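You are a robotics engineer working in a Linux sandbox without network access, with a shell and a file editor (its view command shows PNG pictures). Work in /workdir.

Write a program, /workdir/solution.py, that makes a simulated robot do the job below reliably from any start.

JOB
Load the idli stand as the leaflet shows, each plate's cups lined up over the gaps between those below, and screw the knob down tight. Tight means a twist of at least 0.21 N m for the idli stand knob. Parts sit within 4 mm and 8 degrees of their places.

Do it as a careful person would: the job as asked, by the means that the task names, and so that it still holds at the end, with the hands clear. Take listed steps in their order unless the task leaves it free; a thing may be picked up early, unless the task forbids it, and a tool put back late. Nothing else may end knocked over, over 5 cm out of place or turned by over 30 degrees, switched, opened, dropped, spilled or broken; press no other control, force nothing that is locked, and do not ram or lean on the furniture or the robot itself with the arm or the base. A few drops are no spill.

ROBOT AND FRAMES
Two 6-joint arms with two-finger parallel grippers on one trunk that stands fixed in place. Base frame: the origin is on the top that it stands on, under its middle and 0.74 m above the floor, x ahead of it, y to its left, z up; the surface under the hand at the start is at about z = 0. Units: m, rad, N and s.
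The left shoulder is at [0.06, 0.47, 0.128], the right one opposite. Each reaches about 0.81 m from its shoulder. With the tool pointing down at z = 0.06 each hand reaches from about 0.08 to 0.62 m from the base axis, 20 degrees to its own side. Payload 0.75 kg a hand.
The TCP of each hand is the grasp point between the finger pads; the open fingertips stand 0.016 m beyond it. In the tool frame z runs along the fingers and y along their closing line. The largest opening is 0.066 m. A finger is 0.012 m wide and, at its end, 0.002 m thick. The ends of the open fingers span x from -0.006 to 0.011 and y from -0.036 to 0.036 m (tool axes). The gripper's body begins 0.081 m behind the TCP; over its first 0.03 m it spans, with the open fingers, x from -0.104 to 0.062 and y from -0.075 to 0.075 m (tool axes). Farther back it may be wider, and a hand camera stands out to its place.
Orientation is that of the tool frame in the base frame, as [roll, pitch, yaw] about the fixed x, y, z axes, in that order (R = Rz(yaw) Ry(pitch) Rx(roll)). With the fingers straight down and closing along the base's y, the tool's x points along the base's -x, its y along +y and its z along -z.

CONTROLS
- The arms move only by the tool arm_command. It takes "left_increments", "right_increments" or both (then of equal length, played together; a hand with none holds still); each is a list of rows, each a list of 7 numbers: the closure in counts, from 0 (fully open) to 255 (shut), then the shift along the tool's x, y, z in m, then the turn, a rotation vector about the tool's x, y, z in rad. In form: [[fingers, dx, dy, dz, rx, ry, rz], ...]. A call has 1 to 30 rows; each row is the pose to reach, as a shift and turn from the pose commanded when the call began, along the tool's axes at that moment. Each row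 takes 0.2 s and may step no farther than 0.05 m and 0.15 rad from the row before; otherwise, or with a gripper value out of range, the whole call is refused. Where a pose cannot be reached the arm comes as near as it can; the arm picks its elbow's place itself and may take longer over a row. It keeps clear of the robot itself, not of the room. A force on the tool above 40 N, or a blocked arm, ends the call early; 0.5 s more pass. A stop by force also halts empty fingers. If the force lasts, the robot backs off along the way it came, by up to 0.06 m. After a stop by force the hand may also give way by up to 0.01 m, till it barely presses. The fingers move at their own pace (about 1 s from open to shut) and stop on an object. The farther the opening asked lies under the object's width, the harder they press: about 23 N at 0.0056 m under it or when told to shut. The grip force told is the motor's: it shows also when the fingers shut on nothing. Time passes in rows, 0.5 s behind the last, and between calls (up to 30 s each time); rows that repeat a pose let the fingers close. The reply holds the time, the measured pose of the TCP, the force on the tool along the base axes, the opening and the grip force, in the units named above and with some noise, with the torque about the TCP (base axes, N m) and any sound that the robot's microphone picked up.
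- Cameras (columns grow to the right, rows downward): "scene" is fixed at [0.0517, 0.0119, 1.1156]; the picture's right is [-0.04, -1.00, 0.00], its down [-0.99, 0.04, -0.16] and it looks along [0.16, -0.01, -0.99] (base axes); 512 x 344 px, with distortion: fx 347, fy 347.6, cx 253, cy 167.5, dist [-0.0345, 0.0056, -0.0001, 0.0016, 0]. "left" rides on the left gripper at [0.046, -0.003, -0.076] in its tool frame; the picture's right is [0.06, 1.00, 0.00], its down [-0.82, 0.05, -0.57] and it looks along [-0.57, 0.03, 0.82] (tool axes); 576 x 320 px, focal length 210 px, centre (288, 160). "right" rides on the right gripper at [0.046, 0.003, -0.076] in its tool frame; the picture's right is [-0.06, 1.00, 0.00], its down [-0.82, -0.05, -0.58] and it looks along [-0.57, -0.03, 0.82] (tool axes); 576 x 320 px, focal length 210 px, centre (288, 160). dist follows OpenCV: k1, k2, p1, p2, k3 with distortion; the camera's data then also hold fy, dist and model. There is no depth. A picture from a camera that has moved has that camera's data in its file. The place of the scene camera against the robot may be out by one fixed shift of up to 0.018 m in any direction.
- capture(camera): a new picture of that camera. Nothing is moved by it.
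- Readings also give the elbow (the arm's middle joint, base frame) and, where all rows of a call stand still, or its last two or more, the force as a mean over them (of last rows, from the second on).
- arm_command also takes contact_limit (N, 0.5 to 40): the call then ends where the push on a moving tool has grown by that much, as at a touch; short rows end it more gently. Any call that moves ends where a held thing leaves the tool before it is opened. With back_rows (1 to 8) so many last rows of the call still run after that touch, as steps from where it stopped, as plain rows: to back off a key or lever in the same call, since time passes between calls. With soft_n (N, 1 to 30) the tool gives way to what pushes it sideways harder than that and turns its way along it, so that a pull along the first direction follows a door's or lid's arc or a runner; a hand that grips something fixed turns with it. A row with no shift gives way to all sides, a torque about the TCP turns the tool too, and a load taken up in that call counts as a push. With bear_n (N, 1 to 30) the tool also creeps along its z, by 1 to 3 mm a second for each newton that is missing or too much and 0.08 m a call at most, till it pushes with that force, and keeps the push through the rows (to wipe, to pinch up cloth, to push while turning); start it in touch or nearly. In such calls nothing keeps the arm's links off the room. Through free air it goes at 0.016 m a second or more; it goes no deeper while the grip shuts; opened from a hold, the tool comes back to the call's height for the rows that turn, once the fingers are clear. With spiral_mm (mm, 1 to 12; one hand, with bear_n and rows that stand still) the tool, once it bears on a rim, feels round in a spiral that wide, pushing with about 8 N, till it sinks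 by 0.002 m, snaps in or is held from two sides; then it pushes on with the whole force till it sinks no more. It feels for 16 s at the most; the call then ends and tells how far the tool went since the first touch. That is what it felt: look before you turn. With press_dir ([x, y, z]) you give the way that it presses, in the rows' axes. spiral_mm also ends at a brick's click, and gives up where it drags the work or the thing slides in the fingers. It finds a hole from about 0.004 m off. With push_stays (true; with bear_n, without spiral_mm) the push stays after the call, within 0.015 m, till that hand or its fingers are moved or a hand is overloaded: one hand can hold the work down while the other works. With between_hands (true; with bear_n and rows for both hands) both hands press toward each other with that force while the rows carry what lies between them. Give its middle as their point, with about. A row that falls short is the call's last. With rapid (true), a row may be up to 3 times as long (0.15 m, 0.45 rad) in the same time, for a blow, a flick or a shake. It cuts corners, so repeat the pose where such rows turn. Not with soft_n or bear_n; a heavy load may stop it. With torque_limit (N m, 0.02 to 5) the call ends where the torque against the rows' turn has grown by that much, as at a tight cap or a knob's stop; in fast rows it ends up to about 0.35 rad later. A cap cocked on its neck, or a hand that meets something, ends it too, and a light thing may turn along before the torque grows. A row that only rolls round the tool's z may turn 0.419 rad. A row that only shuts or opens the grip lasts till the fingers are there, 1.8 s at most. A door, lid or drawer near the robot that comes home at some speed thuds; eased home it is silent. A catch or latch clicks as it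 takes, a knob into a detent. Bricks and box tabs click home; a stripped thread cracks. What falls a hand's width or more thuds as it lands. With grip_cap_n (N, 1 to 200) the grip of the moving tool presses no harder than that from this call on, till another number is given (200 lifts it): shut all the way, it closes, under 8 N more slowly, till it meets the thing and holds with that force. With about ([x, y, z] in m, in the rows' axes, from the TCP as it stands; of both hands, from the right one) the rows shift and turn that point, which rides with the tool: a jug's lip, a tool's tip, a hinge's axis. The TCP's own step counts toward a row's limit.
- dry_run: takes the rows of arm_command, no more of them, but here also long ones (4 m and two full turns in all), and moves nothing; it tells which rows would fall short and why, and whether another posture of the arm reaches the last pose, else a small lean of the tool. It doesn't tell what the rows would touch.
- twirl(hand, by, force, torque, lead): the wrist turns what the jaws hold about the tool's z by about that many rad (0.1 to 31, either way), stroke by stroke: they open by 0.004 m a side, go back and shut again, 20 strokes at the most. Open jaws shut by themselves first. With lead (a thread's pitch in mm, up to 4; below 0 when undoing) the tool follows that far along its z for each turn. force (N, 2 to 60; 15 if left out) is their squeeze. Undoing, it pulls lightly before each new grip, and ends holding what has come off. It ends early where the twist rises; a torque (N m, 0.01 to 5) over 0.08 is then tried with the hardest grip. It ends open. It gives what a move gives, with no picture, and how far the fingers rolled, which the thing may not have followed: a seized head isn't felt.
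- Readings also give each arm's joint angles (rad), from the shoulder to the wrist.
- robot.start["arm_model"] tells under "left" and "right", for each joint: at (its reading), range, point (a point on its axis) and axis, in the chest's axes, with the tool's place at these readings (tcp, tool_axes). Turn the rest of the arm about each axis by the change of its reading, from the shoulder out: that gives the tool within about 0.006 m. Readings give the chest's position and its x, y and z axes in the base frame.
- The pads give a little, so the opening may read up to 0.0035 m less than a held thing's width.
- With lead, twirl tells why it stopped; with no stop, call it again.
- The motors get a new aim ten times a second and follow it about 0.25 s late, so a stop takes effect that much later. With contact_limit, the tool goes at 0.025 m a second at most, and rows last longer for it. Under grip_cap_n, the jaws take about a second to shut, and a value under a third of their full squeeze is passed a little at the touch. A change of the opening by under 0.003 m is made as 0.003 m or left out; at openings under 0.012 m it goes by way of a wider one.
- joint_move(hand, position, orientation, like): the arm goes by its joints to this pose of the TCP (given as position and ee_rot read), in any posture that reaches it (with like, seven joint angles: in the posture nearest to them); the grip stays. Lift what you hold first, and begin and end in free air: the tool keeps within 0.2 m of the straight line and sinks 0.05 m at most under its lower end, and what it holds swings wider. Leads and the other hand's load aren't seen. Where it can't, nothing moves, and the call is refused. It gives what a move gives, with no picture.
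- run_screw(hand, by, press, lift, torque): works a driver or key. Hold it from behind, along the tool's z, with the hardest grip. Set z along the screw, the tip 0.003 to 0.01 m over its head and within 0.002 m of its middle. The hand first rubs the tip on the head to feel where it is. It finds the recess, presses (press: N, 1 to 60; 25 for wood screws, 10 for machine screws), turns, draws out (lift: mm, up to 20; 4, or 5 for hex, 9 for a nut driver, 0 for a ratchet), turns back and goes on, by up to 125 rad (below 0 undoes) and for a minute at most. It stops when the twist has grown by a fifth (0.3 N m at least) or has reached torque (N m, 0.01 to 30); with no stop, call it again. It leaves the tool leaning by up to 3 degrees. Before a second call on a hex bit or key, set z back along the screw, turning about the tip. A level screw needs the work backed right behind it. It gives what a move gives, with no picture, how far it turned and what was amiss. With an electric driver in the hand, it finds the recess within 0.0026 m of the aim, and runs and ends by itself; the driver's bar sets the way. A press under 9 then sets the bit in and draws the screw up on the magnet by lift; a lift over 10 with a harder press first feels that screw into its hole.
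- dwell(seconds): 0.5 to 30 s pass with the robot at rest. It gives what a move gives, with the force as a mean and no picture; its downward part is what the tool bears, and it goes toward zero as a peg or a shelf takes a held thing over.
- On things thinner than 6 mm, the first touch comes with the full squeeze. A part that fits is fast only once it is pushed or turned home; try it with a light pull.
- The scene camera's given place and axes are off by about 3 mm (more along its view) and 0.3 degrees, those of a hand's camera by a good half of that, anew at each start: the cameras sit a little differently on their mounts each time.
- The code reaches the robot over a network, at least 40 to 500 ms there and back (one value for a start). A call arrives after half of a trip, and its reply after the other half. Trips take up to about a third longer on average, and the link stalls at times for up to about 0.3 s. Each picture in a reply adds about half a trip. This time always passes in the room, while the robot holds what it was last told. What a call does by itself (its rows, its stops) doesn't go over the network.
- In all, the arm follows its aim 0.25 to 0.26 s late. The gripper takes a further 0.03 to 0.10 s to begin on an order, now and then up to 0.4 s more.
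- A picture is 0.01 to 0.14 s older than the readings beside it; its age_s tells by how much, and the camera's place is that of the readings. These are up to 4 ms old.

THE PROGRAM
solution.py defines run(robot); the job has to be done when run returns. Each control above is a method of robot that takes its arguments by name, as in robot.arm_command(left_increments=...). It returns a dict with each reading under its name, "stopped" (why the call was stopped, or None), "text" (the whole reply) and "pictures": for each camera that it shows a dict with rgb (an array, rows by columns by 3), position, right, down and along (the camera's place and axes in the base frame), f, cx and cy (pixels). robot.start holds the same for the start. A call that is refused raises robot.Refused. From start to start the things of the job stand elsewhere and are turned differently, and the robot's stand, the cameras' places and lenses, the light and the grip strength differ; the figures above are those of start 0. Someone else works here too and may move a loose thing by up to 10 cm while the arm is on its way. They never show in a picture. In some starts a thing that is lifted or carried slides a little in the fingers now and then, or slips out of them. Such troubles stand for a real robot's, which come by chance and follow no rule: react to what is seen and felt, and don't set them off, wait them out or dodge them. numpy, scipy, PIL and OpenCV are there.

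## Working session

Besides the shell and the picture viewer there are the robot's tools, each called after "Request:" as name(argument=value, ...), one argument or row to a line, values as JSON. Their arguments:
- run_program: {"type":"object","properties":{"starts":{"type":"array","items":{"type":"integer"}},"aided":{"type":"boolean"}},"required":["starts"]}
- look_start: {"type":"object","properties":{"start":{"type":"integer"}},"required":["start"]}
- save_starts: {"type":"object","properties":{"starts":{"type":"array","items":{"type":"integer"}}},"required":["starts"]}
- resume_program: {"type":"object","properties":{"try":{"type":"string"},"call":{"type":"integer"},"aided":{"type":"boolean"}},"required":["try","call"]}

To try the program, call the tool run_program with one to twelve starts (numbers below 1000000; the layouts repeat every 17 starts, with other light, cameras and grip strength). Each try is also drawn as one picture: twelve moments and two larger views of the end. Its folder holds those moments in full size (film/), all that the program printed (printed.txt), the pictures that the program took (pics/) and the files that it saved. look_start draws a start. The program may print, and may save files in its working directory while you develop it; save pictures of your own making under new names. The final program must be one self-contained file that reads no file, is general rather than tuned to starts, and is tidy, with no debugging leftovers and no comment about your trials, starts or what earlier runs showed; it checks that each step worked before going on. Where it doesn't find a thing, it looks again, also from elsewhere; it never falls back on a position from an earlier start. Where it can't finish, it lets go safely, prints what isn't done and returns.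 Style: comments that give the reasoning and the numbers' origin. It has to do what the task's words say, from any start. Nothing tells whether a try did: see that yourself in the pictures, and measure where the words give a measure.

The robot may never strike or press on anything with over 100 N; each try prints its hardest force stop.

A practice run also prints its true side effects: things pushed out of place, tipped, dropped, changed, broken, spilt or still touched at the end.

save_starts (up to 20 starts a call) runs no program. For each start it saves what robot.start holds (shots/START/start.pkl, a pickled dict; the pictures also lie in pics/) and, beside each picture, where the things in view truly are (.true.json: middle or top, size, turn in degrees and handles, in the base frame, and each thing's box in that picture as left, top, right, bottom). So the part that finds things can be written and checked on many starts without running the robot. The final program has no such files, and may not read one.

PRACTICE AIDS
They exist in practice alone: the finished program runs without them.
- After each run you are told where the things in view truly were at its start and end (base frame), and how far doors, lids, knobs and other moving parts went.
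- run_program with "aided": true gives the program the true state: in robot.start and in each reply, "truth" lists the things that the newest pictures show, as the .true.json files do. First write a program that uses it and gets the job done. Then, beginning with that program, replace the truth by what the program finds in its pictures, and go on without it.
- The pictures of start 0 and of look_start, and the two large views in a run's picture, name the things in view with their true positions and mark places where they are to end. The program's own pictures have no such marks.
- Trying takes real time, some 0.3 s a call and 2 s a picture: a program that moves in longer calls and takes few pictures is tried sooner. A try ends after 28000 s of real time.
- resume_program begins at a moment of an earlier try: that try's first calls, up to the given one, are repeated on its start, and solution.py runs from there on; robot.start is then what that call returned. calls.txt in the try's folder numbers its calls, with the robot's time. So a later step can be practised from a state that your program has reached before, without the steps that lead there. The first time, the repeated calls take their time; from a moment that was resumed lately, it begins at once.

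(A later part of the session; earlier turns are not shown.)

View /workdir/v/a.png

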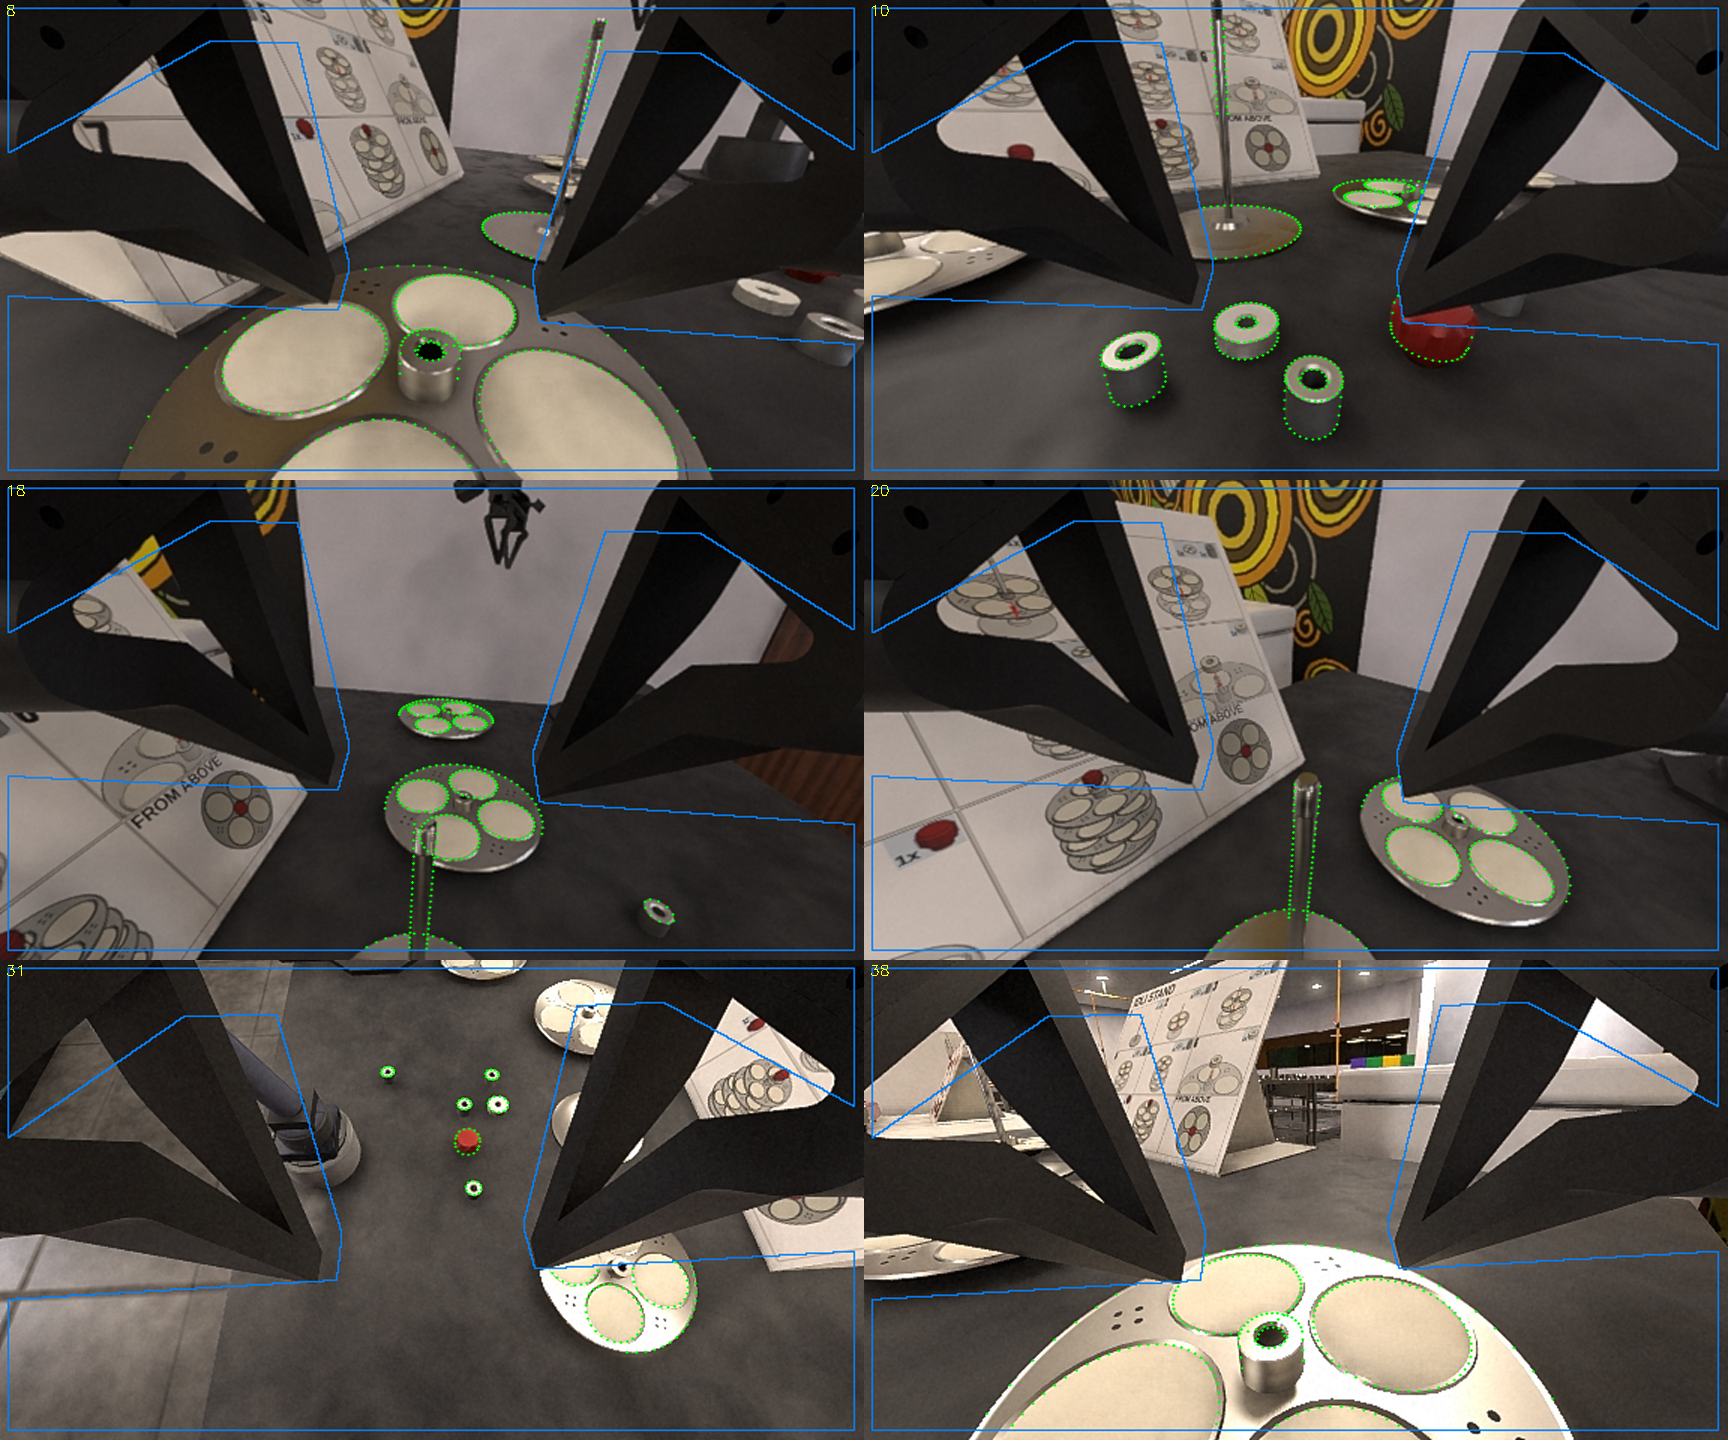

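```bash
cd /workdir; ls; ls dev src runs; cat src/a_geom.py
```

```text
dev
pics
runs
shots
solution.py
src
start0
v
dev:
base0.py
fingers.py
fit0.py
lib.py
mont.py
sheet.py
show.py
t1.py
t10.py
t2.py
t3.py
t4.py
t5.py
t6.py
t7.py
t8.py
t9.py

runs:
002_start1
003_start0
004_start0
005_start0
006_start0
006_start12
006_start9

src:
a_geom.py
b_see.py
import cv2
import numpy as np

MM = 1e-3
DEG = np.pi / 180
UP = np.array([0.0, 0.0, 1.0])
QUARTER = np.pi / 2

# ---------------------------------------------------------------- the parts
# Sizes measured in close-up pictures. A part's frame lies on its axis, at the
# level where it would touch the table.
HEIGHT = {"spacer": 17 * MM, "collar": 9 * MM, "plate": 27 * MM, "knob": 26 * MM, "stand": 162 * MM}
RADIUS = {"spacer": 9.5 * MM, "collar": 14.2 * MM, "plate": 83 * MM, "knob": 16.4 * MM, "stand": 60.3 * MM}
HUB_RADIUS = 10 * MM
SHEET = 14 * MM           # top of a plate's sheet, and of the batter
CUP_RING, CUP_RADIUS = 46.6 * MM, 28.5 * MM
BORE, CHAMFER = 4.3 * MM, 1.0 * MM
FOOT = 3.6 * MM           # thickness of the stand's disc
ROD_RADIUS, THREAD_RADIUS, THREAD_LENGTH = 3.7 * MM, 4.0 * MM, 14 * MM


# ----------------------------------------------------------------- geometry
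def turn(vector):
    return cv2.Rodrigues(np.asarray(vector, float))[0]


def turn_vector(matrix):
    sine = 0.5 * np.array([matrix[2, 1] - matrix[1, 2], matrix[0, 2] - matrix[2, 0], matrix[1, 0] - matrix[0, 1]])
    size = np.linalg.norm(sine)
    return sine * np.arctan2(size, (np.trace(matrix) - 1) / 2) / max(size, 1e-12)


def frame(position=(0, 0, 0), axes=None):
    pose = np.eye(4)
    pose[:3, 3] = position
    if axes is not None:
        pose[:3, :3] = axes
    return pose


def twist(six):
    """Pose from a shift and a rotation vector."""
    return frame(six[:3], turn(six[3:]))


def spin(axis, angle):
    return frame(axes=turn(np.eye(3)[axis] * angle))


def inverse(pose):
    return frame(-pose[:3, :3].T @ pose[:3, 3], pose[:3, :3].T)


def carry(pose, points):
    return points @ pose[:3, :3].T + pose[:3, 3]


def shifted(pose, shift):
    return frame(shift) @ pose


def adjoint(pose):
    """Takes a small twist given in `pose`'s frame into the frame that `pose` is given in."""
    out = np.zeros((6, 6))
    out[:3, :3] = out[3:, 3:] = pose[:3, :3]
    out[:3, 3:] = np.cross(pose[:3, 3], pose[:3, :3].T).T
    return out


def wrap(angle, period=2 * np.pi):
    return (angle + period / 2) % period - period / 2


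def unit(angle):
    angle = np.asarray(angle, float)
    return np.stack([np.cos(angle), np.sin(angle), 0 * angle], -1)


def attitude(heading, lean):
    """Tool axes with the fingers leaning from straight down toward `heading`, the camera behind them."""
    return (spin(2, heading) @ spin(1, np.pi - lean))[:3, :3]


def read_pose(reply, side):
    roll, pitch, yaw = reply[side + "_ee_rot"]
    return frame(reply[side + "_position"]) @ spin(2, yaw) @ spin(1, pitch) @ spin(0, roll)


def camera_pose(picture):
    u, _, v = np.linalg.svd(np.column_stack([picture["right"], picture["down"], picture["along"]]))
    return frame(picture["position"], u @ v)


# --------------------------------------------------------------- arm model
class Chain:
    """Kinematics of one arm: as its motors read it, and as it truly is for given error terms."""

    AXES = (2, 1, 1, 2, 1, 2)
    # Spreads of the error terms. The joints' zero offsets make up the stated
    # 2 to 6 degrees; the mount's spread is the stated one.
    SPREAD = np.concatenate([
        [0.012, 0.012, 0.015, 0.03, 0.03, 0.03],          # joint zeros
        [0.003] * 3 + [0.008] * 3,                        # foot of the arm
        ([0.0004] * 3 + [0.0015] * 3) * 5,                # links
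        [0.0015] * 3 + [0.004] * 3,                       # camera mount
        [0.02] * 4,                                       # sag under its own weight, rad per m of lever
        [0.01] * 4,                                       # more sag under a plate
    ])

    def __init__(self, start, side):
        model = start["arm_model"][side]
        points = np.array(model["point"]) + start["chest position"]
        tcp = np.array(model["tcp"]) + start["chest position"]
        self.shoulder = points[1]
        self.upper = np.linalg.norm(points[3] - points[1])
        self.fore = np.linalg.norm(points[5] - points[3])
        self.hand = np.linalg.norm(tcp - points[5])
        self.mount = inverse(read_pose(start, side)) @ camera_pose(start["pictures"][side])

    def joints(self, pose):
        """Bearing, upper arm's slope, elbow's bend (0 is straight), forearm roll, wrist bend, hand roll."""
        to_wrist = pose[:3, 3] - self.hand * pose[:3, 2] - self.shoulder
        span = np.linalg.norm(to_wrist)
        cosine = (span ** 2 - self.upper ** 2 - self.fore ** 2) / (2 * self.upper * self.fore)
        elbow = np.arccos(np.clip(cosine, -1, 1))
        bearing = np.arctan2(to_wrist[1], to_wrist[0])
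        slope = np.arccos(to_wrist[2] / span) - np.arctan2(self.fore * np.sin(elbow),
                                                           self.upper + self.fore * np.cos(elbow))
        wrist = (turn(UP * bearing) @ turn([0, slope + elbow, 0])).T @ pose[:3, :3]
        return np.array([bearing, slope, elbow, np.arctan2(wrist[1, 2], wrist[0, 2]),
                         np.arccos(np.clip(wrist[2, 2], -1, 1)), np.arctan2(wrist[2, 1], -wrist[2, 0])])

    def links(self, angles, faults=np.zeros((6, 6))):
        """The frame ahead of each joint, then the tool's."""
        pose, out = frame(self.shoulder), []
        for axis, angle, fault, length in zip(self.AXES, angles, faults, (0, self.upper, self.fore, 0, 0, self.hand)):
            out.append(pose @ twist(fault))
            pose = out[-1] @ spin(axis, angle) @ frame(UP * length)
        return out + [pose]

    def true(self, read, errors, load):
        """True tool and camera poses for a read pose, and the camera's twist (base frame) per error term."""
        angles = self.joints(read)
        weight_at = read[:3, 3] - 0.1 * read[:3, 2]
        levers = np.zeros((6, 8))
        for j, link in enumerate(self.links(angles)[1:5], 1):
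            for k, point in ((j - 1, weight_at), (j + 3, read[:3, 3])):
                levers[j, k] = -np.cross(link[:3, self.AXES[j]], point - link[:3, 3])[2]
        levers[:, 4:] *= load
        links = self.links(angles + errors[:6] + levers @ errors[48:], errors[6:42].reshape(6, 6))
        camera = links[6] @ self.mount @ twist(errors[42:48])
        moves = [adjoint(link) for link in links[:6]]
        by_joint = np.column_stack([move[:, 3 + axis] for move, axis in zip(moves, self.AXES)])
        return links[6], camera, np.hstack([by_joint, *moves, adjoint(camera), by_joint @ levers])
```

```bash
cd /workdir; cat src/b_see.py
```

```text
# ----------------------------------------------------------------- pictures
# Corners of one finger in the tool frame: x, distance outward from its pad, z.
FINGER = np.array([[-7, 0, 17], [7, 0, 17], [-7, 3, 17], [7, 3, 17], [-24, 0, -45], [24, 0, -45],
                   [-24, 17, -45], [24, 17, -45], [36, 0, -52], [36, 22, -52]]) * MM


class View:
    """One picture of a hand camera, with the pose that the motors read for it."""

    def __init__(self, picture, side, chain, width, load):
        self.side, self.load = side, load
        self.read = camera_pose(picture) @ inverse(chain.mount)
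        self.focal = picture["f"]
        self.centre = np.array([picture["cx"], picture["cy"]]) - 0.5
        # The square root evens out the grain between dark and bright areas.
        self.colour = cv2.GaussianBlur(np.sqrt(picture["rgb"].astype(np.float32) / 255), (0, 0), 0.6)
        self.gray = self.colour.mean(axis=2)
        self.red = 2 * (self.colour[..., 0] - self.colour[..., 1])
        self.free = np.zeros(self.gray.shape, np.uint8)
        self.free[3:-3, 3:-3] = 1
        for sign in (-1, 1):
            corners = (FINGER + [0, width / 2, 0]) * [1, sign, 1]
            pixels = self.project(carry(inverse(chain.mount), corners)).astype(np.int32)
            cv2.fillConvexPoly(self.free, cv2.convexHull(pixels), 0)
        self.free = cv2.erode(self.free, np.ones((7, 7), np.uint8))
        self.blinds = []     # discs that hide what is behind them: (pose in the camera's frame, radius)

    def project(self, points):
        pixels = points[..., :2] / np.maximum(points[..., 2:], 5 * MM) * self.focal + self.centre
        return np.clip(pixels, -1e4, 1e4)

    def sees(self, points):
        pixels = self.project(points)
        seen = (points[..., 2] > 0.02) & (sample(self.free, pixels, cv2.INTER_NEAREST) > 0)
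        for disc, radius in self.blinds:
            middle, normal = disc[:3, 3], disc[:3, 2]
            share = (middle @ normal) / (points @ normal + 1e-9)
            inside = np.linalg.norm(points * share[..., None] - middle, axis=-1) < radius
            seen &= ~(inside & (share > 0) & (share < 1) & (abs((points - middle) @ normal) > 6 * MM))
        return seen


def sample(image, pixels, how=cv2.INTER_LINEAR):
    grid = pixels.astype(np.float32).reshape(-1, pixels.shape[-2], 2)
    return cv2.remap(image, grid, None, how).reshape(pixels.shape[:-1] + image.shape[2:])


def outline(kind, eye, focal, bare_from=0.0):
    """Points on the edges that a part shows to an eye: rows of place, direction, outward direction, polarity.

    Polarity 1 means brighter inside, -1 darker inside, 0 either way.
    """
    rows = []

    def circle(radius, z, polarity, half=0, at=(0, 0, 0)):
        to_eye = eye - at - UP * z
        count = int(np.clip(2 * np.pi * radius * focal / np.linalg.norm(to_eye) / 3.5, 10, 56))
        out = unit(np.arctan2(to_eye[1], to_eye[0]) + (np.arange(count) + 0.5) * 2 * np.pi / count)
        out = out[half * (out @ to_eye - radius) >= 0]      # half: 1 the near side, -1 the far side
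        rows.append(np.column_stack([out * radius + at + UP * z, np.cross(UP, out), out, np.full(len(out), polarity)]))

    def flanks(radius, low, high, polarity):
        away = np.hypot(eye[0], eye[1])
        if away < 2 * radius or high <= low:
            return
        count = int(np.clip((high - low) * away * focal / np.sum((eye - UP * high) ** 2) / 3.5, 2, 24))
        for sign in (-1, 1):
            out = unit(np.arctan2(eye[1], eye[0]) + sign * np.arccos(radius / away))
            rows.append(np.array([[*(out * radius + UP * z), *UP, *out, polarity]
                                  for z in np.linspace(low, high, count)]))

    def bore(top):
        circle(BORE + CHAMFER, top, -1, 1)
        circle(BORE, top - CHAMFER, -1, -1)

    radius, top = RADIUS[kind], HEIGHT[kind]
    close = np.linalg.norm(eye - UP * top) < 0.2     # from farther off the small edges blur into each other
    if kind == "plate":
        for cup in unit(np.arange(4) * QUARTER):
            circle(CUP_RADIUS, SHEET, 1, at=cup * CUP_RING)
        circle(radius, SHEET, 1, -1)
        if close:
            bore(top)
            circle(HUB_RADIUS, top, 0, -1)
            flanks(HUB_RADIUS, SHEET + 2 * MM, top - 2 * MM, 0)
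    elif kind == "stand":
        if bare_from < 20 * MM:
            circle(radius, FOOT, 1)
        flanks(THREAD_RADIUS, max(bare_from, top - THREAD_LENGTH) + MM, top - 2 * MM, 0)
        flanks(ROD_RADIUS, max(bare_from + 6 * MM, top - 0.07), top - THREAD_LENGTH - 3 * MM, 0)
    elif kind == "knob":
        # Six lobes; this is their mean radius, and that of the flat top.
        circle(14.8 * MM, top - 1.5 * MM, 1, -1)
        circle(15.3 * MM, 9.5 * MM, 1, 1)
        flanks(15.8 * MM, 11 * MM, top - 4 * MM, 1)
    else:
        circle(radius, top, 1, -1)
        circle(radius - 0.2 * MM, top, 1, 1)
        if close:
            bore(top)
            flanks(radius, 2 * MM, top - 2 * MM, 0)
            circle(radius, 0, 0, 1)
    return np.vstack(rows) if rows else np.zeros((0, 10))


class Contour:
    """A part's outline laid over a picture, for a pose given in the camera's frame."""

    def __init__(self, view, kind, pose, bare_from=0.0):
        self.view, self.kind, self.pose = view, kind, pose
        self.image = view.red if kind == "knob" else view.gray
        rows = outline(kind, inverse(pose)[:3, 3], view.focal, bare_from)
        self.total = len(rows)
        self.rows = rows[view.sees(carry(pose, rows[:, :3]))] if len(rows) else rows
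        self.support = 0.0

    def lay(self, motion):
        """Pixels, outward normals, and the pixels moved along those per unit of twist."""
        pose = self.pose @ twist(motion)
        points = carry(pose, self.rows[:, :3])
        pixels = self.view.project(points)
        along, out = (self.view.project(points + 1e-5 * self.rows[:, k:k + 3] @ pose[:3, :3].T) - pixels for k in (3, 6))
        normals = along[:, ::-1] * [1, -1] / (np.linalg.norm(along, axis=1, keepdims=True) + 1e-12)
        normals *= np.sign(np.sum(normals * out, axis=1, keepdims=True))
        slope = np.column_stack([normals, -np.sum(normals * points[:, :2], axis=1) / points[:, 2]])
        slope = slope * self.view.focal / points[:, 2:] @ pose[:3, :3]
        return pixels, normals, np.hstack([slope, np.cross(self.rows[:, :3], slope)])

    def steps(self, pixels, normals, half):
        """Brightness step across each edge point, signed so that the expected one is positive."""
        step = sample(self.image, pixels - half * normals) - sample(self.image, pixels + half * normals)
        return np.where(self.rows[:, 9] == 0, abs(step), step * self.rows[:, 9])

    def best_shift(self, reach):
        """The shift in the picture, up to `reach` pixels, at which most of the outline meets an edge."""
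        pixels, normals, _ = self.lay(np.zeros(6))
        ticks = np.arange(-np.ceil(reach), np.ceil(reach) + 1)
        shifts = np.stack(np.meshgrid(ticks, ticks), -1).reshape(-1, 1, 2)
        # Capped, so that one glaring edge cannot outvote many faint ones.
        scores = np.tanh(self.steps(pixels + shifts, normals, 1.2) / 0.1).mean(axis=1)
        scores -= 0.1 * np.sum(shifts[:, 0] ** 2, axis=1) / reach ** 2
        return shifts[scores.argmax(), 0], scores.max()

    def edges(self, pixels, normals, reach):
        """Distance along each normal to the best edge within `reach` pixels, and whether there is one."""
        ticks = np.arange(-reach - 0.5, reach + 0.6, 0.5)
        steps = self.steps(pixels + ticks[:, None, None] * normals, normals, 0.8)
        peaks = (steps[1:-1] >= steps[:-2]) & (steps[1:-1] > steps[2:]) & (steps[1:-1] > 0.018)
        rank = peaks * np.sqrt(abs(steps[1:-1])) * np.exp(-(ticks[1:-1, None] / reach) ** 2)
        best, index = rank.argmax(axis=0) + 1, np.arange(len(pixels))
        before, peak, after = (steps[best + k, index] for k in (-1, 0, 1))
        fine = np.clip(0.25 * (before - after) / np.minimum(before - 2 * peak + after, -1e-6), -0.25, 0.25)
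        return ticks[best] + fine, rank.max(axis=0) > 0


def align(contours, prior):
    """Twists that bring the contours onto the picture's edges, given their joint covariance.

    Returns the twists and their covariance, and leaves with each contour the
    share of its points that found an edge.
    """
    count = len(contours)
    motion, stiffness = np.zeros((count, 6)), np.linalg.inv(prior)
    shifts = []
    for k, contour in enumerate(contours):
        slopes = contour.lay(motion[k])[2]
        spread = np.sqrt(np.einsum("ni,ij,nj->n", slopes, prior[6 * k:6 * k + 6, 6 * k:6 * k + 6], slopes).max())
        shifts.append(contour.best_shift(np.clip(2.5 * spread, 2, 28))[0])
    for reach, tolerance in ((3, 2.0), (3, 1.2), (2, 0.8), (2, 0.7), (1.5, 0.7)):
        targets = []
        for k, contour in enumerate(contours):
            pixels, normals, _ = contour.lay(motion[k])
            distance, found = contour.edges(pixels + shifts[k], normals, reach)
            targets.append((pixels + shifts[k] + normals * distance[:, None], found))
            contour.support = np.mean(found & (abs(distance) < 1.0))
        for step in range(3):
            information, pull = stiffness.copy(), -stiffness @ motion.ravel()
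            for k, (contour, (target, found)) in enumerate(zip(contours, targets)):
                pixels, normals, slopes = contour.lay(motion[k])
                miss = np.sum((target - pixels) * normals, axis=1)
                # One pixel per point: three times the scatter, as the errors along an edge go together.
                weight = found / (1 + (miss / (tolerance + (0 if step else np.linalg.norm(shifts[k])))) ** 2)
                if contour.kind == "knob":
                    weight = weight / 4
                information[6 * k:6 * k + 6, 6 * k:6 * k + 6] += slopes.T @ (slopes * weight[:, None])
                pull[6 * k:6 * k + 6] += slopes.T @ (weight * miss)
            motion += np.linalg.solve(information, pull).reshape(count, 6)
        shifts = np.zeros((count, 2))
    return motion.ravel(), np.linalg.inv(information)


# ---------------------------------------------------------------- the world
class Thing:
    def __init__(self, kind, index):
        self.kind, self.index = kind, index     # index: where its x, y, z and yaw stand in the state
        self.bare_from = 0.0                    # for the stand: the height from which its rod shows


class World:
    """Kalman filter over both arms' error terms and the places of the things.

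    The read pose of a hand is degrees off, but in a way that a few constant
    terms describe. Every picture of things of known size on the flat table
    refines those terms along with the places.
    """

    NEEDED = {"plate": 0.5, "stand": 0.4, "spacer": 0.5, "collar": 0.5, "knob": 0.35}   # share of an outline

    def __init__(self, chains):
        self.chains, size = chains, len(Chain.SPREAD)
        self.terms = {side: slice(k * size, (k + 1) * size) for k, side in enumerate(chains)}
        self.mean = np.zeros(size * len(chains))
        self.cov = np.diag(np.tile(Chain.SPREAD, len(chains)) ** 2)
        self.things = []

    def add(self, kind, place, spread, on=None):
        """Enters a thing at x, y, z, yaw; with `on`, its x and y go with those of that thing."""
        size = len(self.mean)
        grow = np.vstack([np.eye(size), np.zeros((4, size))])
        if on:
            grow[size:size + 2, on.index:on.index + 2] = np.eye(2)
        self.mean = np.r_[self.mean, place]
        self.cov = grow @ self.cov @ grow.T
        self.cov[size:, size:] += np.diag(np.square(spread))
        self.things.append(Thing(kind, size))
        return self.things[-1]

    def loosen(self, things, spread):
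        """Allows for the things having moved, together, by about this x, y, z and yaw."""
        for axis, amount in enumerate(spread):
            where = [thing.index + axis for thing in things]
            self.cov[np.ix_(where, where)] += amount ** 2

    def place(self, thing):
        return self.mean[thing.index:thing.index + 3].copy()

    def yaw(self, thing):
        return self.mean[thing.index + 3]

    def pose(self, thing):
        return frame(self.place(thing), turn(UP * self.yaw(thing)))

    def all(self, kind):
        return [thing for thing in self.things if thing.kind == kind]

    def true(self, side, read, load):
        return self.chains[side].true(read, self.mean[self.terms[side]], load)

    def camera(self, view):
        return self.true(view.side, view.read, view.load)[1]

    def observe(self, view, things=None):
        """Takes in a picture. Returns the things that it confirms, and those that it should show but doesn't."""
        _, camera, by_term = self.true(view.side, view.read, view.load)
        things, missed, entries = self.things if things is None else things, [], []
        for thing in things:
            pose = inverse(camera) @ self.pose(thing)
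            contour = Contour(view, thing.kind, pose, thing.bare_from)
            height = (inverse(pose)[2, 3] - SHEET) / np.linalg.norm(pose[:3, 3])
            # Far or grazing views add bias rather than knowledge.
            if (len(contour.rows) >= max(8, 0.3 * contour.total) and np.linalg.norm(pose[:3, 3]) < 0.6
                    and (height > 0.2 or thing.kind == "stand")):
                entries.append((thing, contour))
        while entries:
            gain = np.zeros((6 * len(entries), len(self.mean)))
            by_camera = np.vstack([-adjoint(inverse(contour.pose)) for _, contour in entries])
            gain[:, self.terms[view.side]] = by_camera @ adjoint(inverse(camera)) @ by_term
            for k, (thing, _) in enumerate(entries):
                gain[6 * k:6 * k + 3, thing.index:thing.index + 3] = self.pose(thing)[:3, :3].T
                gain[6 * k + 5, thing.index + 3] = 1
            # What the terms leave unexplained in a camera's pose, and the bias of one outline's fit.
            stray = np.diag(np.repeat([0.25 * MM, 0.0012], 3) ** 2)
            bias = np.diag(np.tile(np.repeat([0.2 * MM, 0.002], 3), len(entries)) ** 2)
            prior = gain @ self.cov @ gain.T + by_camera @ stray @ by_camera.T + bias
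            motion, posterior = align([contour for _, contour in entries], prior)
            worst = min(entries, key=lambda entry: entry[1].support - self.NEEDED[entry[0].kind])
            if worst[1].support < self.NEEDED[worst[0].kind]:
                entries.remove(worst)
                missed.append(worst[0])
                continue
            blend = np.linalg.solve(prior, gain @ self.cov).T
            self.mean = self.mean + blend @ motion
            self.cov = self.cov - blend @ (prior - posterior) @ blend.T
            self.cov = (self.cov + self.cov.T) / 2
            break
        return [thing for thing, _ in entries], missed
```

```bash
cd /workdir; cat dev/base0.py; cat dev/lib.py; cat dev/t10.py; cat solution.py | tail -90
```

```text
import numpy as np, cv2, json, time, os, pickle
from scipy.spatial.transform import Rotation as Rot
np.set_printoptions(precision=4, suppress=True, linewidth=200)
def rpy(a): return Rot.from_euler('xyz', a).as_matrix()
def rz(a): return Rot.from_rotvec([0,0,a]).as_matrix()
def ry(a): return Rot.from_rotvec([0,a,0]).as_matrix()
def rx(a): return Rot.from_rotvec([a,0,0]).as_matrix()
DOWN=np.diag([-1.,1,-1])
D=np.pi/180
def tool(yaw,tilt):
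    # tilt>0: fingers point forward (along heading yaw)
    return rz(yaw*D)@ry(-tilt*D)@DOWN
class B:
    def __init__(s,robot):
        s.r=robot; s.last=robot.start; s.g={'left':0,'right':0}; s.log=[]
    def pose(s,h): return np.array(s.last[h+'_position']), rpy(s.last[h+'_ee_rot'])
    def move(s,h,p,R,g=None,step=0.03,astep=0.12,hold=1,**kw):
        p0,R0=s.pose(h); p=np.array(p,float)
        if g is not None: s.g[h]=g
        d=R0.T@(p-p0); w=Rot.from_matrix(R0.T@R).as_rotvec()
        n=int(max(1,np.ceil(np.linalg.norm(d)/step),np.ceil(np.linalg.norm(w)/astep)))
        if n>28:
            s.move(h,p0+R0@d/2,R0@Rot.from_rotvec(w/2).as_matrix(),step=step,astep=astep,**kw)
            return s.move(h,p,R,step=step,astep=astep,**kw)
        rows=[[s.g[h],*(d*(i+1)/n),*(w*(i+1)/n)] for i in range(n)]
        rows+=[rows[-1]]*hold
        s.last=s.r.arm_command(**{h+'_increments':[[float(x) for x in r] for r in rows]},**kw)
        p1,R1=s.pose(h)
        print('move',h,p,'err',(p1-p)*1000,Rot.from_matrix(R1@R.T).as_rotvec()/D,s.last['stopped'],'F',s.last[h+'_contact_force'],'q',s.last[h+'_joint angles'],list(s.last.get('pictures',{})))
        return s.last
    def cap(s,c,name):
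        r=s.r.capture(camera=c)
        s.log.append((name,c,r))
        print('cap',name,c)
        return r
    def save(s): pickle.dump(s.log,open('log.pkl','wb'))
class Kin:
    def __init__(s,m,chest):
        idx=[0,1,3,4,5,6]
        s.at=np.array(m['at'])[idx]; s.rng=np.array(m['range'])[idx]
        s.pt=np.array(m['point'])[idx]+chest; s.ax=np.array(m['axis'])[idx]; s.ax/=np.linalg.norm(s.ax,axis=1)[:,None]
        s.tcp=np.array(m['tcp'])+chest; 
        U,_,V=np.linalg.svd(np.array(m['tool_axes']).T); s.R=U@V
    def fk(s,q,jac=False):
        R=np.eye(3); t=np.zeros(3); A=[];P=[]
        for i in range(6):
            A.append(R@s.ax[i]); P.append(R@s.pt[i]+t)
            Ri=Rot.from_rotvec(s.ax[i]*(q[i]-s.at[i])).as_matrix()
            t=t+R@(s.pt[i]-Ri@s.pt[i]); R=R@Ri
        p=R@s.tcp+t
        if jac: return p,R@s.R,np.array([np.r_[np.cross(a,p-o),a] for a,o in zip(A,P)]).T
        return p,R@s.R
    def ik(s,p,R,q):
        q=np.array(q,float)
        for it in range(100):
            p1,R1,J=s.fk(q,True)
            e=np.r_[p-p1,Rot.from_matrix(R@R1.T).as_rotvec()]
            if np.linalg.norm(e)<1e-5: return q,True
            dq=np.linalg.solve(J.T@J+1e-4*np.eye(6),J.T@e); dq*=min(1,0.3/abs(dq).max())
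            q=np.clip(q+dq,s.rng[:,0],s.rng[:,1])
        return q,False
def q6(r,h): return np.array(r[h+'_joint angles'])[[0,1,3,4,5,6]]
def look(cam,target,side='left'):
    pass
SH={'left':np.array([.06,.47]),'right':np.array([.06,-.47])}
def bearing(h,p): d=np.array(p[:2])-SH[h]; return np.arctan2(d[1],d[0])/D
class A:
    def __init__(s,robot):
        s.r=robot; s.last=robot.start; s.g={'left':0,'right':0}; s.log=[]; s.tr=[]
        s.K={h:Kin(robot.start['arm_model'][h],np.array([0,0,0.128])) for h in SH}
        s.cmd={h:(s.pose(h)[0],DOWN.copy()) for h in SH}
        s.q={h:s.K[h].ik(*s.cmd[h],q6(s.last,h))[0] for h in SH}
    def pose(s,h): return np.array(s.last[h+'_position']), rpy(s.last[h+'_ee_rot'])
    def play(s,h,poses,tag='',**kw):
        for k in range(0,len(poses),30):
            p0,R0=s.cmd[h]; ch=poses[k:k+30]
            rows=[[float(x) for x in (s.g[h],*(R0.T@(p-p0)),*Rot.from_matrix(R0.T@R).as_rotvec())] for p,R in ch]
            s.last=s.r.arm_command(**{h+'_increments':rows},**kw)
            s.cmd[h]=ch[-1]
            for p,R in ch: s.q[h]=s.K[h].ik(p,R,s.q[h])[0]
        s.tr.append((tag,h,s.q[h].copy(),s.cmd[h],s.last))
        if s.last['stopped']: print('STOP',s.last['text'])
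        return s.last
    def jmove(s,h,q1,step=0.03,astep=0.1,hold=1,tag='',**kw):
        q0=s.q[h]; K=s.K[h]; n=1
        while True:
            ps=[K.fk(q0+(q1-q0)*i/n) for i in range(n+1)]
            m=max(max(np.linalg.norm(a[0]-b[0])/step,Rot.from_matrix(a[1].T@b[1]).magnitude()/astep) for a,b in zip(ps,ps[1:]))
            if m<=1: break
            n=int(np.ceil(n*m))
        return s.play(h,ps[1:]+[ps[-1]]*hold,tag,**kw)
    def line(s,h,p,R=None,step=0.03,astep=0.1,hold=1,tag='',**kw):
        p0,R0=s.cmd[h]; p=np.array(p,float); R=R0 if R is None else R
        w=Rot.from_matrix(R0.T@R).as_rotvec(); n=int(max(1,np.ceil(np.linalg.norm(p-p0)/step),np.ceil(np.linalg.norm(w)/astep)))
        ps=[(p0+(p-p0)*i/n,R0@Rot.from_rotvec(w*i/n).as_matrix()) for i in range(1,n+1)]
        return s.play(h,ps+[ps[-1]]*hold,tag,**kw)
    def go(s,h,p,R,**kw):
        q,ok=s.K[h].ik(np.array(p,float),R,s.q[h])
        if not ok or abs(q[4])<0.2: print('skip',h,p,q); return None
        s.jmove(h,q,**kw); s.rep(h); return True
    def rep(s,h):
        p,R=s.pose(h); print(h,s.cmd[h][0],'e',(p-s.cmd[h][0])*1e3,'dq',(q6(s.last,h)-s.q[h])*1e3,'q',s.q[h].round(2))
    def cap(s,c,name):
        r=s.r.capture(camera=c); r['read']=s.last; s.log.append((name,c,r)); return r
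    def save(s): pickle.dump(s.log,open('log.pkl','wb')); pickle.dump(s.tr,open('tr.pkl','wb'))
import pickle,glob,sys,time
for f in sorted(glob.glob('/workdir/src/[a-y]_*.py')): exec(open(f).read())
np.set_printoptions(precision=2, suppress=True, linewidth=200)
KIND={'idli stand':'stand','plate spacer':'spacer','filled idli plate':'plate','locking collar':'collar','idli stand knob':'knob'}
def draw(view,rgb,contours,sc=1.5,label=''):
    im=rgb[:,:,::-1].copy(); 
    edge=cv2.morphologyEx(view.free,cv2.MORPH_GRADIENT,np.ones((2,2),np.uint8))>0; im[edge]=(255,128,0)
    im=cv2.resize(im,None,fx=sc,fy=sc,interpolation=cv2.INTER_CUBIC)
    for c,col in contours:
        if len(c.rows):
            for u in c.lay(np.zeros(6))[0]: cv2.circle(im,tuple(np.round(((u+.5)*sc-.5)*8).astype(int)),6,col,-1,cv2.LINE_AA,3)
    im=np.ascontiguousarray(im[::-1,::-1]); cv2.putText(im,label,(5,15),0,.5,(0,255,255)); return im
def sheet(ims,nc,path='/workdir/v/a.png'):
    ims=list(ims)
    while len(ims)%nc: ims.append(ims[0]*0)
    cv2.imwrite(path,np.vstack([np.hstack(ims[i:i+nc]) for i in range(0,len(ims),nc)]))
exec(open('dev/lib.py').read())
run=sys.argv[1]
log=pickle.load(open(f'runs/{run}/log.pkl','rb')); st=pickle.load(open(f'runs/{run}/start.pkl','rb'))
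chains={s:Chain(st,s) for s in ('left','right')}
for s in chains: print(abs(chains[s].links(chains[s].joints(read_pose(st,s)))[6]-read_pose(st,s)).max(),chains[s].upper,chains[s].fore,chains[s].hand)
W=World(chains); rng=np.random.default_rng(0)
truth={tuple(t['centre']):t for n,c,r in log for t in r['truth'] if t['name'] in KIND}
for t in truth.values():
    th=W.add(KIND[t['name']],np.r_[np.array(t['centre'][:2])+rng.normal(size=2)*.002,0,t['yaw']*DEG],[.01,.01,1e-4,.03]); th.t=t
ims=[]; t0=time.time()
for i,(n,c,r) in enumerate(log):
    if c=='scene': continue
    v=View(r['pictures'][c],c,chains[c],r['read'][c+'_width'],0)
    a=W.true(c,v.read,0)[0]; seen,miss=W.observe(v); b=W.true(c,v.read,0)[0]
    if len(sys.argv)>2: print(i,c[0],n[-10:].ljust(10),(b-a)[:3,3]*1e3,turn_vector(b[:3,:3]@a[:3,:3].T)/DEG,len(seen),[m.kind for m in miss])
    cam=W.camera(v); ims.append(draw(v,r['pictures'][c]['rgb'],[(Contour(v,t.kind,inverse(cam)@W.pose(t)),(0,255,0) if t in seen else (0,0,255)) for t in seen+miss],label=str(i)))
print(time.time()-t0)
for t in W.things: print(t.kind,(W.place(t)[:2]-t.t['centre'][:2])*1e3,round(wrap(W.yaw(t)-t.t['yaw']*DEG)/DEG,1),end=' | ')
print()
for s in chains:
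    e=W.mean[W.terms[s]]*1e3; print(s,'joint',e[:6],'base',e[6:12],'mount',e[42:48],'sag',e[48:52], 'links',abs(e[12:42].reshape(5,6)).max(0))
sheet([ims[k] for k in (7,9,17,19,30,37)],2)
        p=R@s.tcp+t
        if jac: return p,R@s.R,np.array([np.r_[np.cross(a,p-o),a] for a,o in zip(A,P)]).T
        return p,R@s.R
    def ik(s,p,R,q):
        q=np.array(q,float)
        for it in range(100):
            p1,R1,J=s.fk(q,True)
            e=np.r_[p-p1,Rot.from_matrix(R@R1.T).as_rotvec()]
            if np.linalg.norm(e)<1e-5: return q,True
            dq=np.linalg.solve(J.T@J+1e-4*np.eye(6),J.T@e); dq*=min(1,0.3/abs(dq).max())
            q=np.clip(q+dq,s.rng[:,0],s.rng[:,1])
        return q,False
def q6(r,h): return np.array(r[h+'_joint angles'])[[0,1,3,4,5,6]]
def look(cam,target,side='left'):
    pass
SH={'left':np.array([.06,.47]),'right':np.array([.06,-.47])}
def bearing(h,p): d=np.array(p[:2])-SH[h]; return np.arctan2(d[1],d[0])/D
class A:
    def __init__(s,robot):
        s.r=robot; s.last=robot.start; s.g={'left':0,'right':0}; s.log=[]; s.tr=[]
        s.K={h:Kin(robot.start['arm_model'][h],np.array([0,0,0.128])) for h in SH}
        s.cmd={h:(s.pose(h)[0],DOWN.copy()) for h in SH}
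        s.q={h:s.K[h].ik(*s.cmd[h],q6(s.last,h))[0] for h in SH}
    def pose(s,h): return np.array(s.last[h+'_position']), rpy(s.last[h+'_ee_rot'])
    def play(s,h,poses,tag='',**kw):
        for k in range(0,len(poses),30):
            p0,R0=s.cmd[h]; ch=poses[k:k+30]
            rows=[[float(x) for x in (s.g[h],*(R0.T@(p-p0)),*Rot.from_matrix(R0.T@R).as_rotvec())] for p,R in ch]
            s.last=s.r.arm_command(**{h+'_increments':rows},**kw)
            s.cmd[h]=ch[-1]
            for p,R in ch: s.q[h]=s.K[h].ik(p,R,s.q[h])[0]
        s.tr.append((tag,h,s.q[h].copy(),s.cmd[h],s.last))
        if s.last['stopped']: print('STOP',s.last['text'])
        return s.last
    def jmove(s,h,q1,step=0.03,astep=0.1,hold=1,tag='',**kw):
        q0=s.q[h]; K=s.K[h]; n=1
        while True:
            ps=[K.fk(q0+(q1-q0)*i/n) for i in range(n+1)]
            m=max(max(np.linalg.norm(a[0]-b[0])/step,Rot.from_matrix(a[1].T@b[1]).magnitude()/astep) for a,b in zip(ps,ps[1:]))
            if m<=1: break
            n=int(np.ceil(n*m))
        return s.play(h,ps[1:]+[ps[-1]]*hold,tag,**kw)
    def line(s,h,p,R=None,step=0.03,astep=0.1,hold=1,tag='',**kw):
        p0,R0=s.cmd[h]; p=np.array(p,float); R=R0 if R is None else R
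        w=Rot.from_matrix(R0.T@R).as_rotvec(); n=int(max(1,np.ceil(np.linalg.norm(p-p0)/step),np.ceil(np.linalg.norm(w)/astep)))
        ps=[(p0+(p-p0)*i/n,R0@Rot.from_rotvec(w*i/n).as_matrix()) for i in range(1,n+1)]
        return s.play(h,ps+[ps[-1]]*hold,tag,**kw)
    def go(s,h,p,R,**kw):
        q,ok=s.K[h].ik(np.array(p,float),R,s.q[h])
        if not ok or abs(q[4])<0.2: print('skip',h,p,q); return None
        s.jmove(h,q,**kw); s.rep(h); return True
    def rep(s,h):
        p,R=s.pose(h); print(h,s.cmd[h][0],'e',(p-s.cmd[h][0])*1e3,'dq',(q6(s.last,h)-s.q[h])*1e3,'q',s.q[h].round(2))
    def cap(s,c,name):
        r=s.r.capture(camera=c); r['read']=s.last; s.log.append((name,c,r)); return r
    def save(s): pickle.dump(s.log,open('log.pkl','wb')); pickle.dump(s.tr,open('tr.pkl','wb'))
def run(robot):
    a=A(robot); rng=np.random.default_rng(1)
    T=robot.start['truth']
    if isinstance(T,dict): print(T); T=T['things']
    pickle.dump(robot.start,open('start.pkl','wb'))
    stand=np.array([t for t in T if t['name']=='idli stand'][0]['centre'])
    for h,sg in (('left',1),('right',-1)):
        p=a.cmd[h][0].copy(); p[2]=0.26; a.go(h,p,DOWN)
        a.go(h,[0.28,sg*0.58,0.28],tool(sg*25,0))
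    a.cap('scene','scene0')
    for h,sg in (('left',1),('right',-1)):
        for p,yaw,t in (([0.2,0.42,0.3],-20,0),([0.3,0.42,0.3],0,-20),([0.3,0.2,0.3],-20,-20),([0.2,0.2,0.3],-50,0),([0.15,0.2,0.28],-90,-15),([0.25,0.25,0.26],-45,15)):
            if a.go(h,[p[0],sg*p[1],p[2]],tool(sg*yaw,t)): a.cap(h,'survey')
        k=0
        for t in T:
            c=np.array(t['centre'])
            if t['name'] in('idli stand','idli stand leaflet') or sg*(c[1]-stand[1])<0 or c[0]<0.1 or c[0]>0.44: continue
            k+=1; psi=sg*(35 if c[0]<0.3 else -35)
            R=tool(bearing(h,c)+psi,32 if 'knob' not in t['name'] else 0)
            if not a.go(h,[c[0],c[1],0.24],R): continue
            for z in (0.13,0.055):
                a.line(h,[c[0],c[1],z],R); a.rep(h); a.cap(h,t['name']+str(z))
            a.line(h,[c[0],c[1],0.24],R)
        for psi in (-35,0,35):
            R=tool(bearing(h,stand)+psi,32)
            if a.go(h,[stand[0],stand[1],0.215],R):
                a.cap(h,'rod215')
                a.line(h,[stand[0],stand[1],0.19],R); a.rep(h); a.cap(h,'rod190')
                a.line(h,[stand[0],stand[1],0.215],R)
        b=bearing(h,stand); u=np.array([np.cos(b*D),np.sin(b*D),0])
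        for back,z,t in ((0.08,0.22,10),(0.10,0.2,32),(0.12,0.15,25),(0.10,0.24,0)):
            if a.go(h,np.r_[stand[:2],z]-back*u,tool(b,t)): a.cap(h,'stand')
        a.go(h,[0.28,sg*0.58,0.28],tool(sg*25,0))
    a.save()
```

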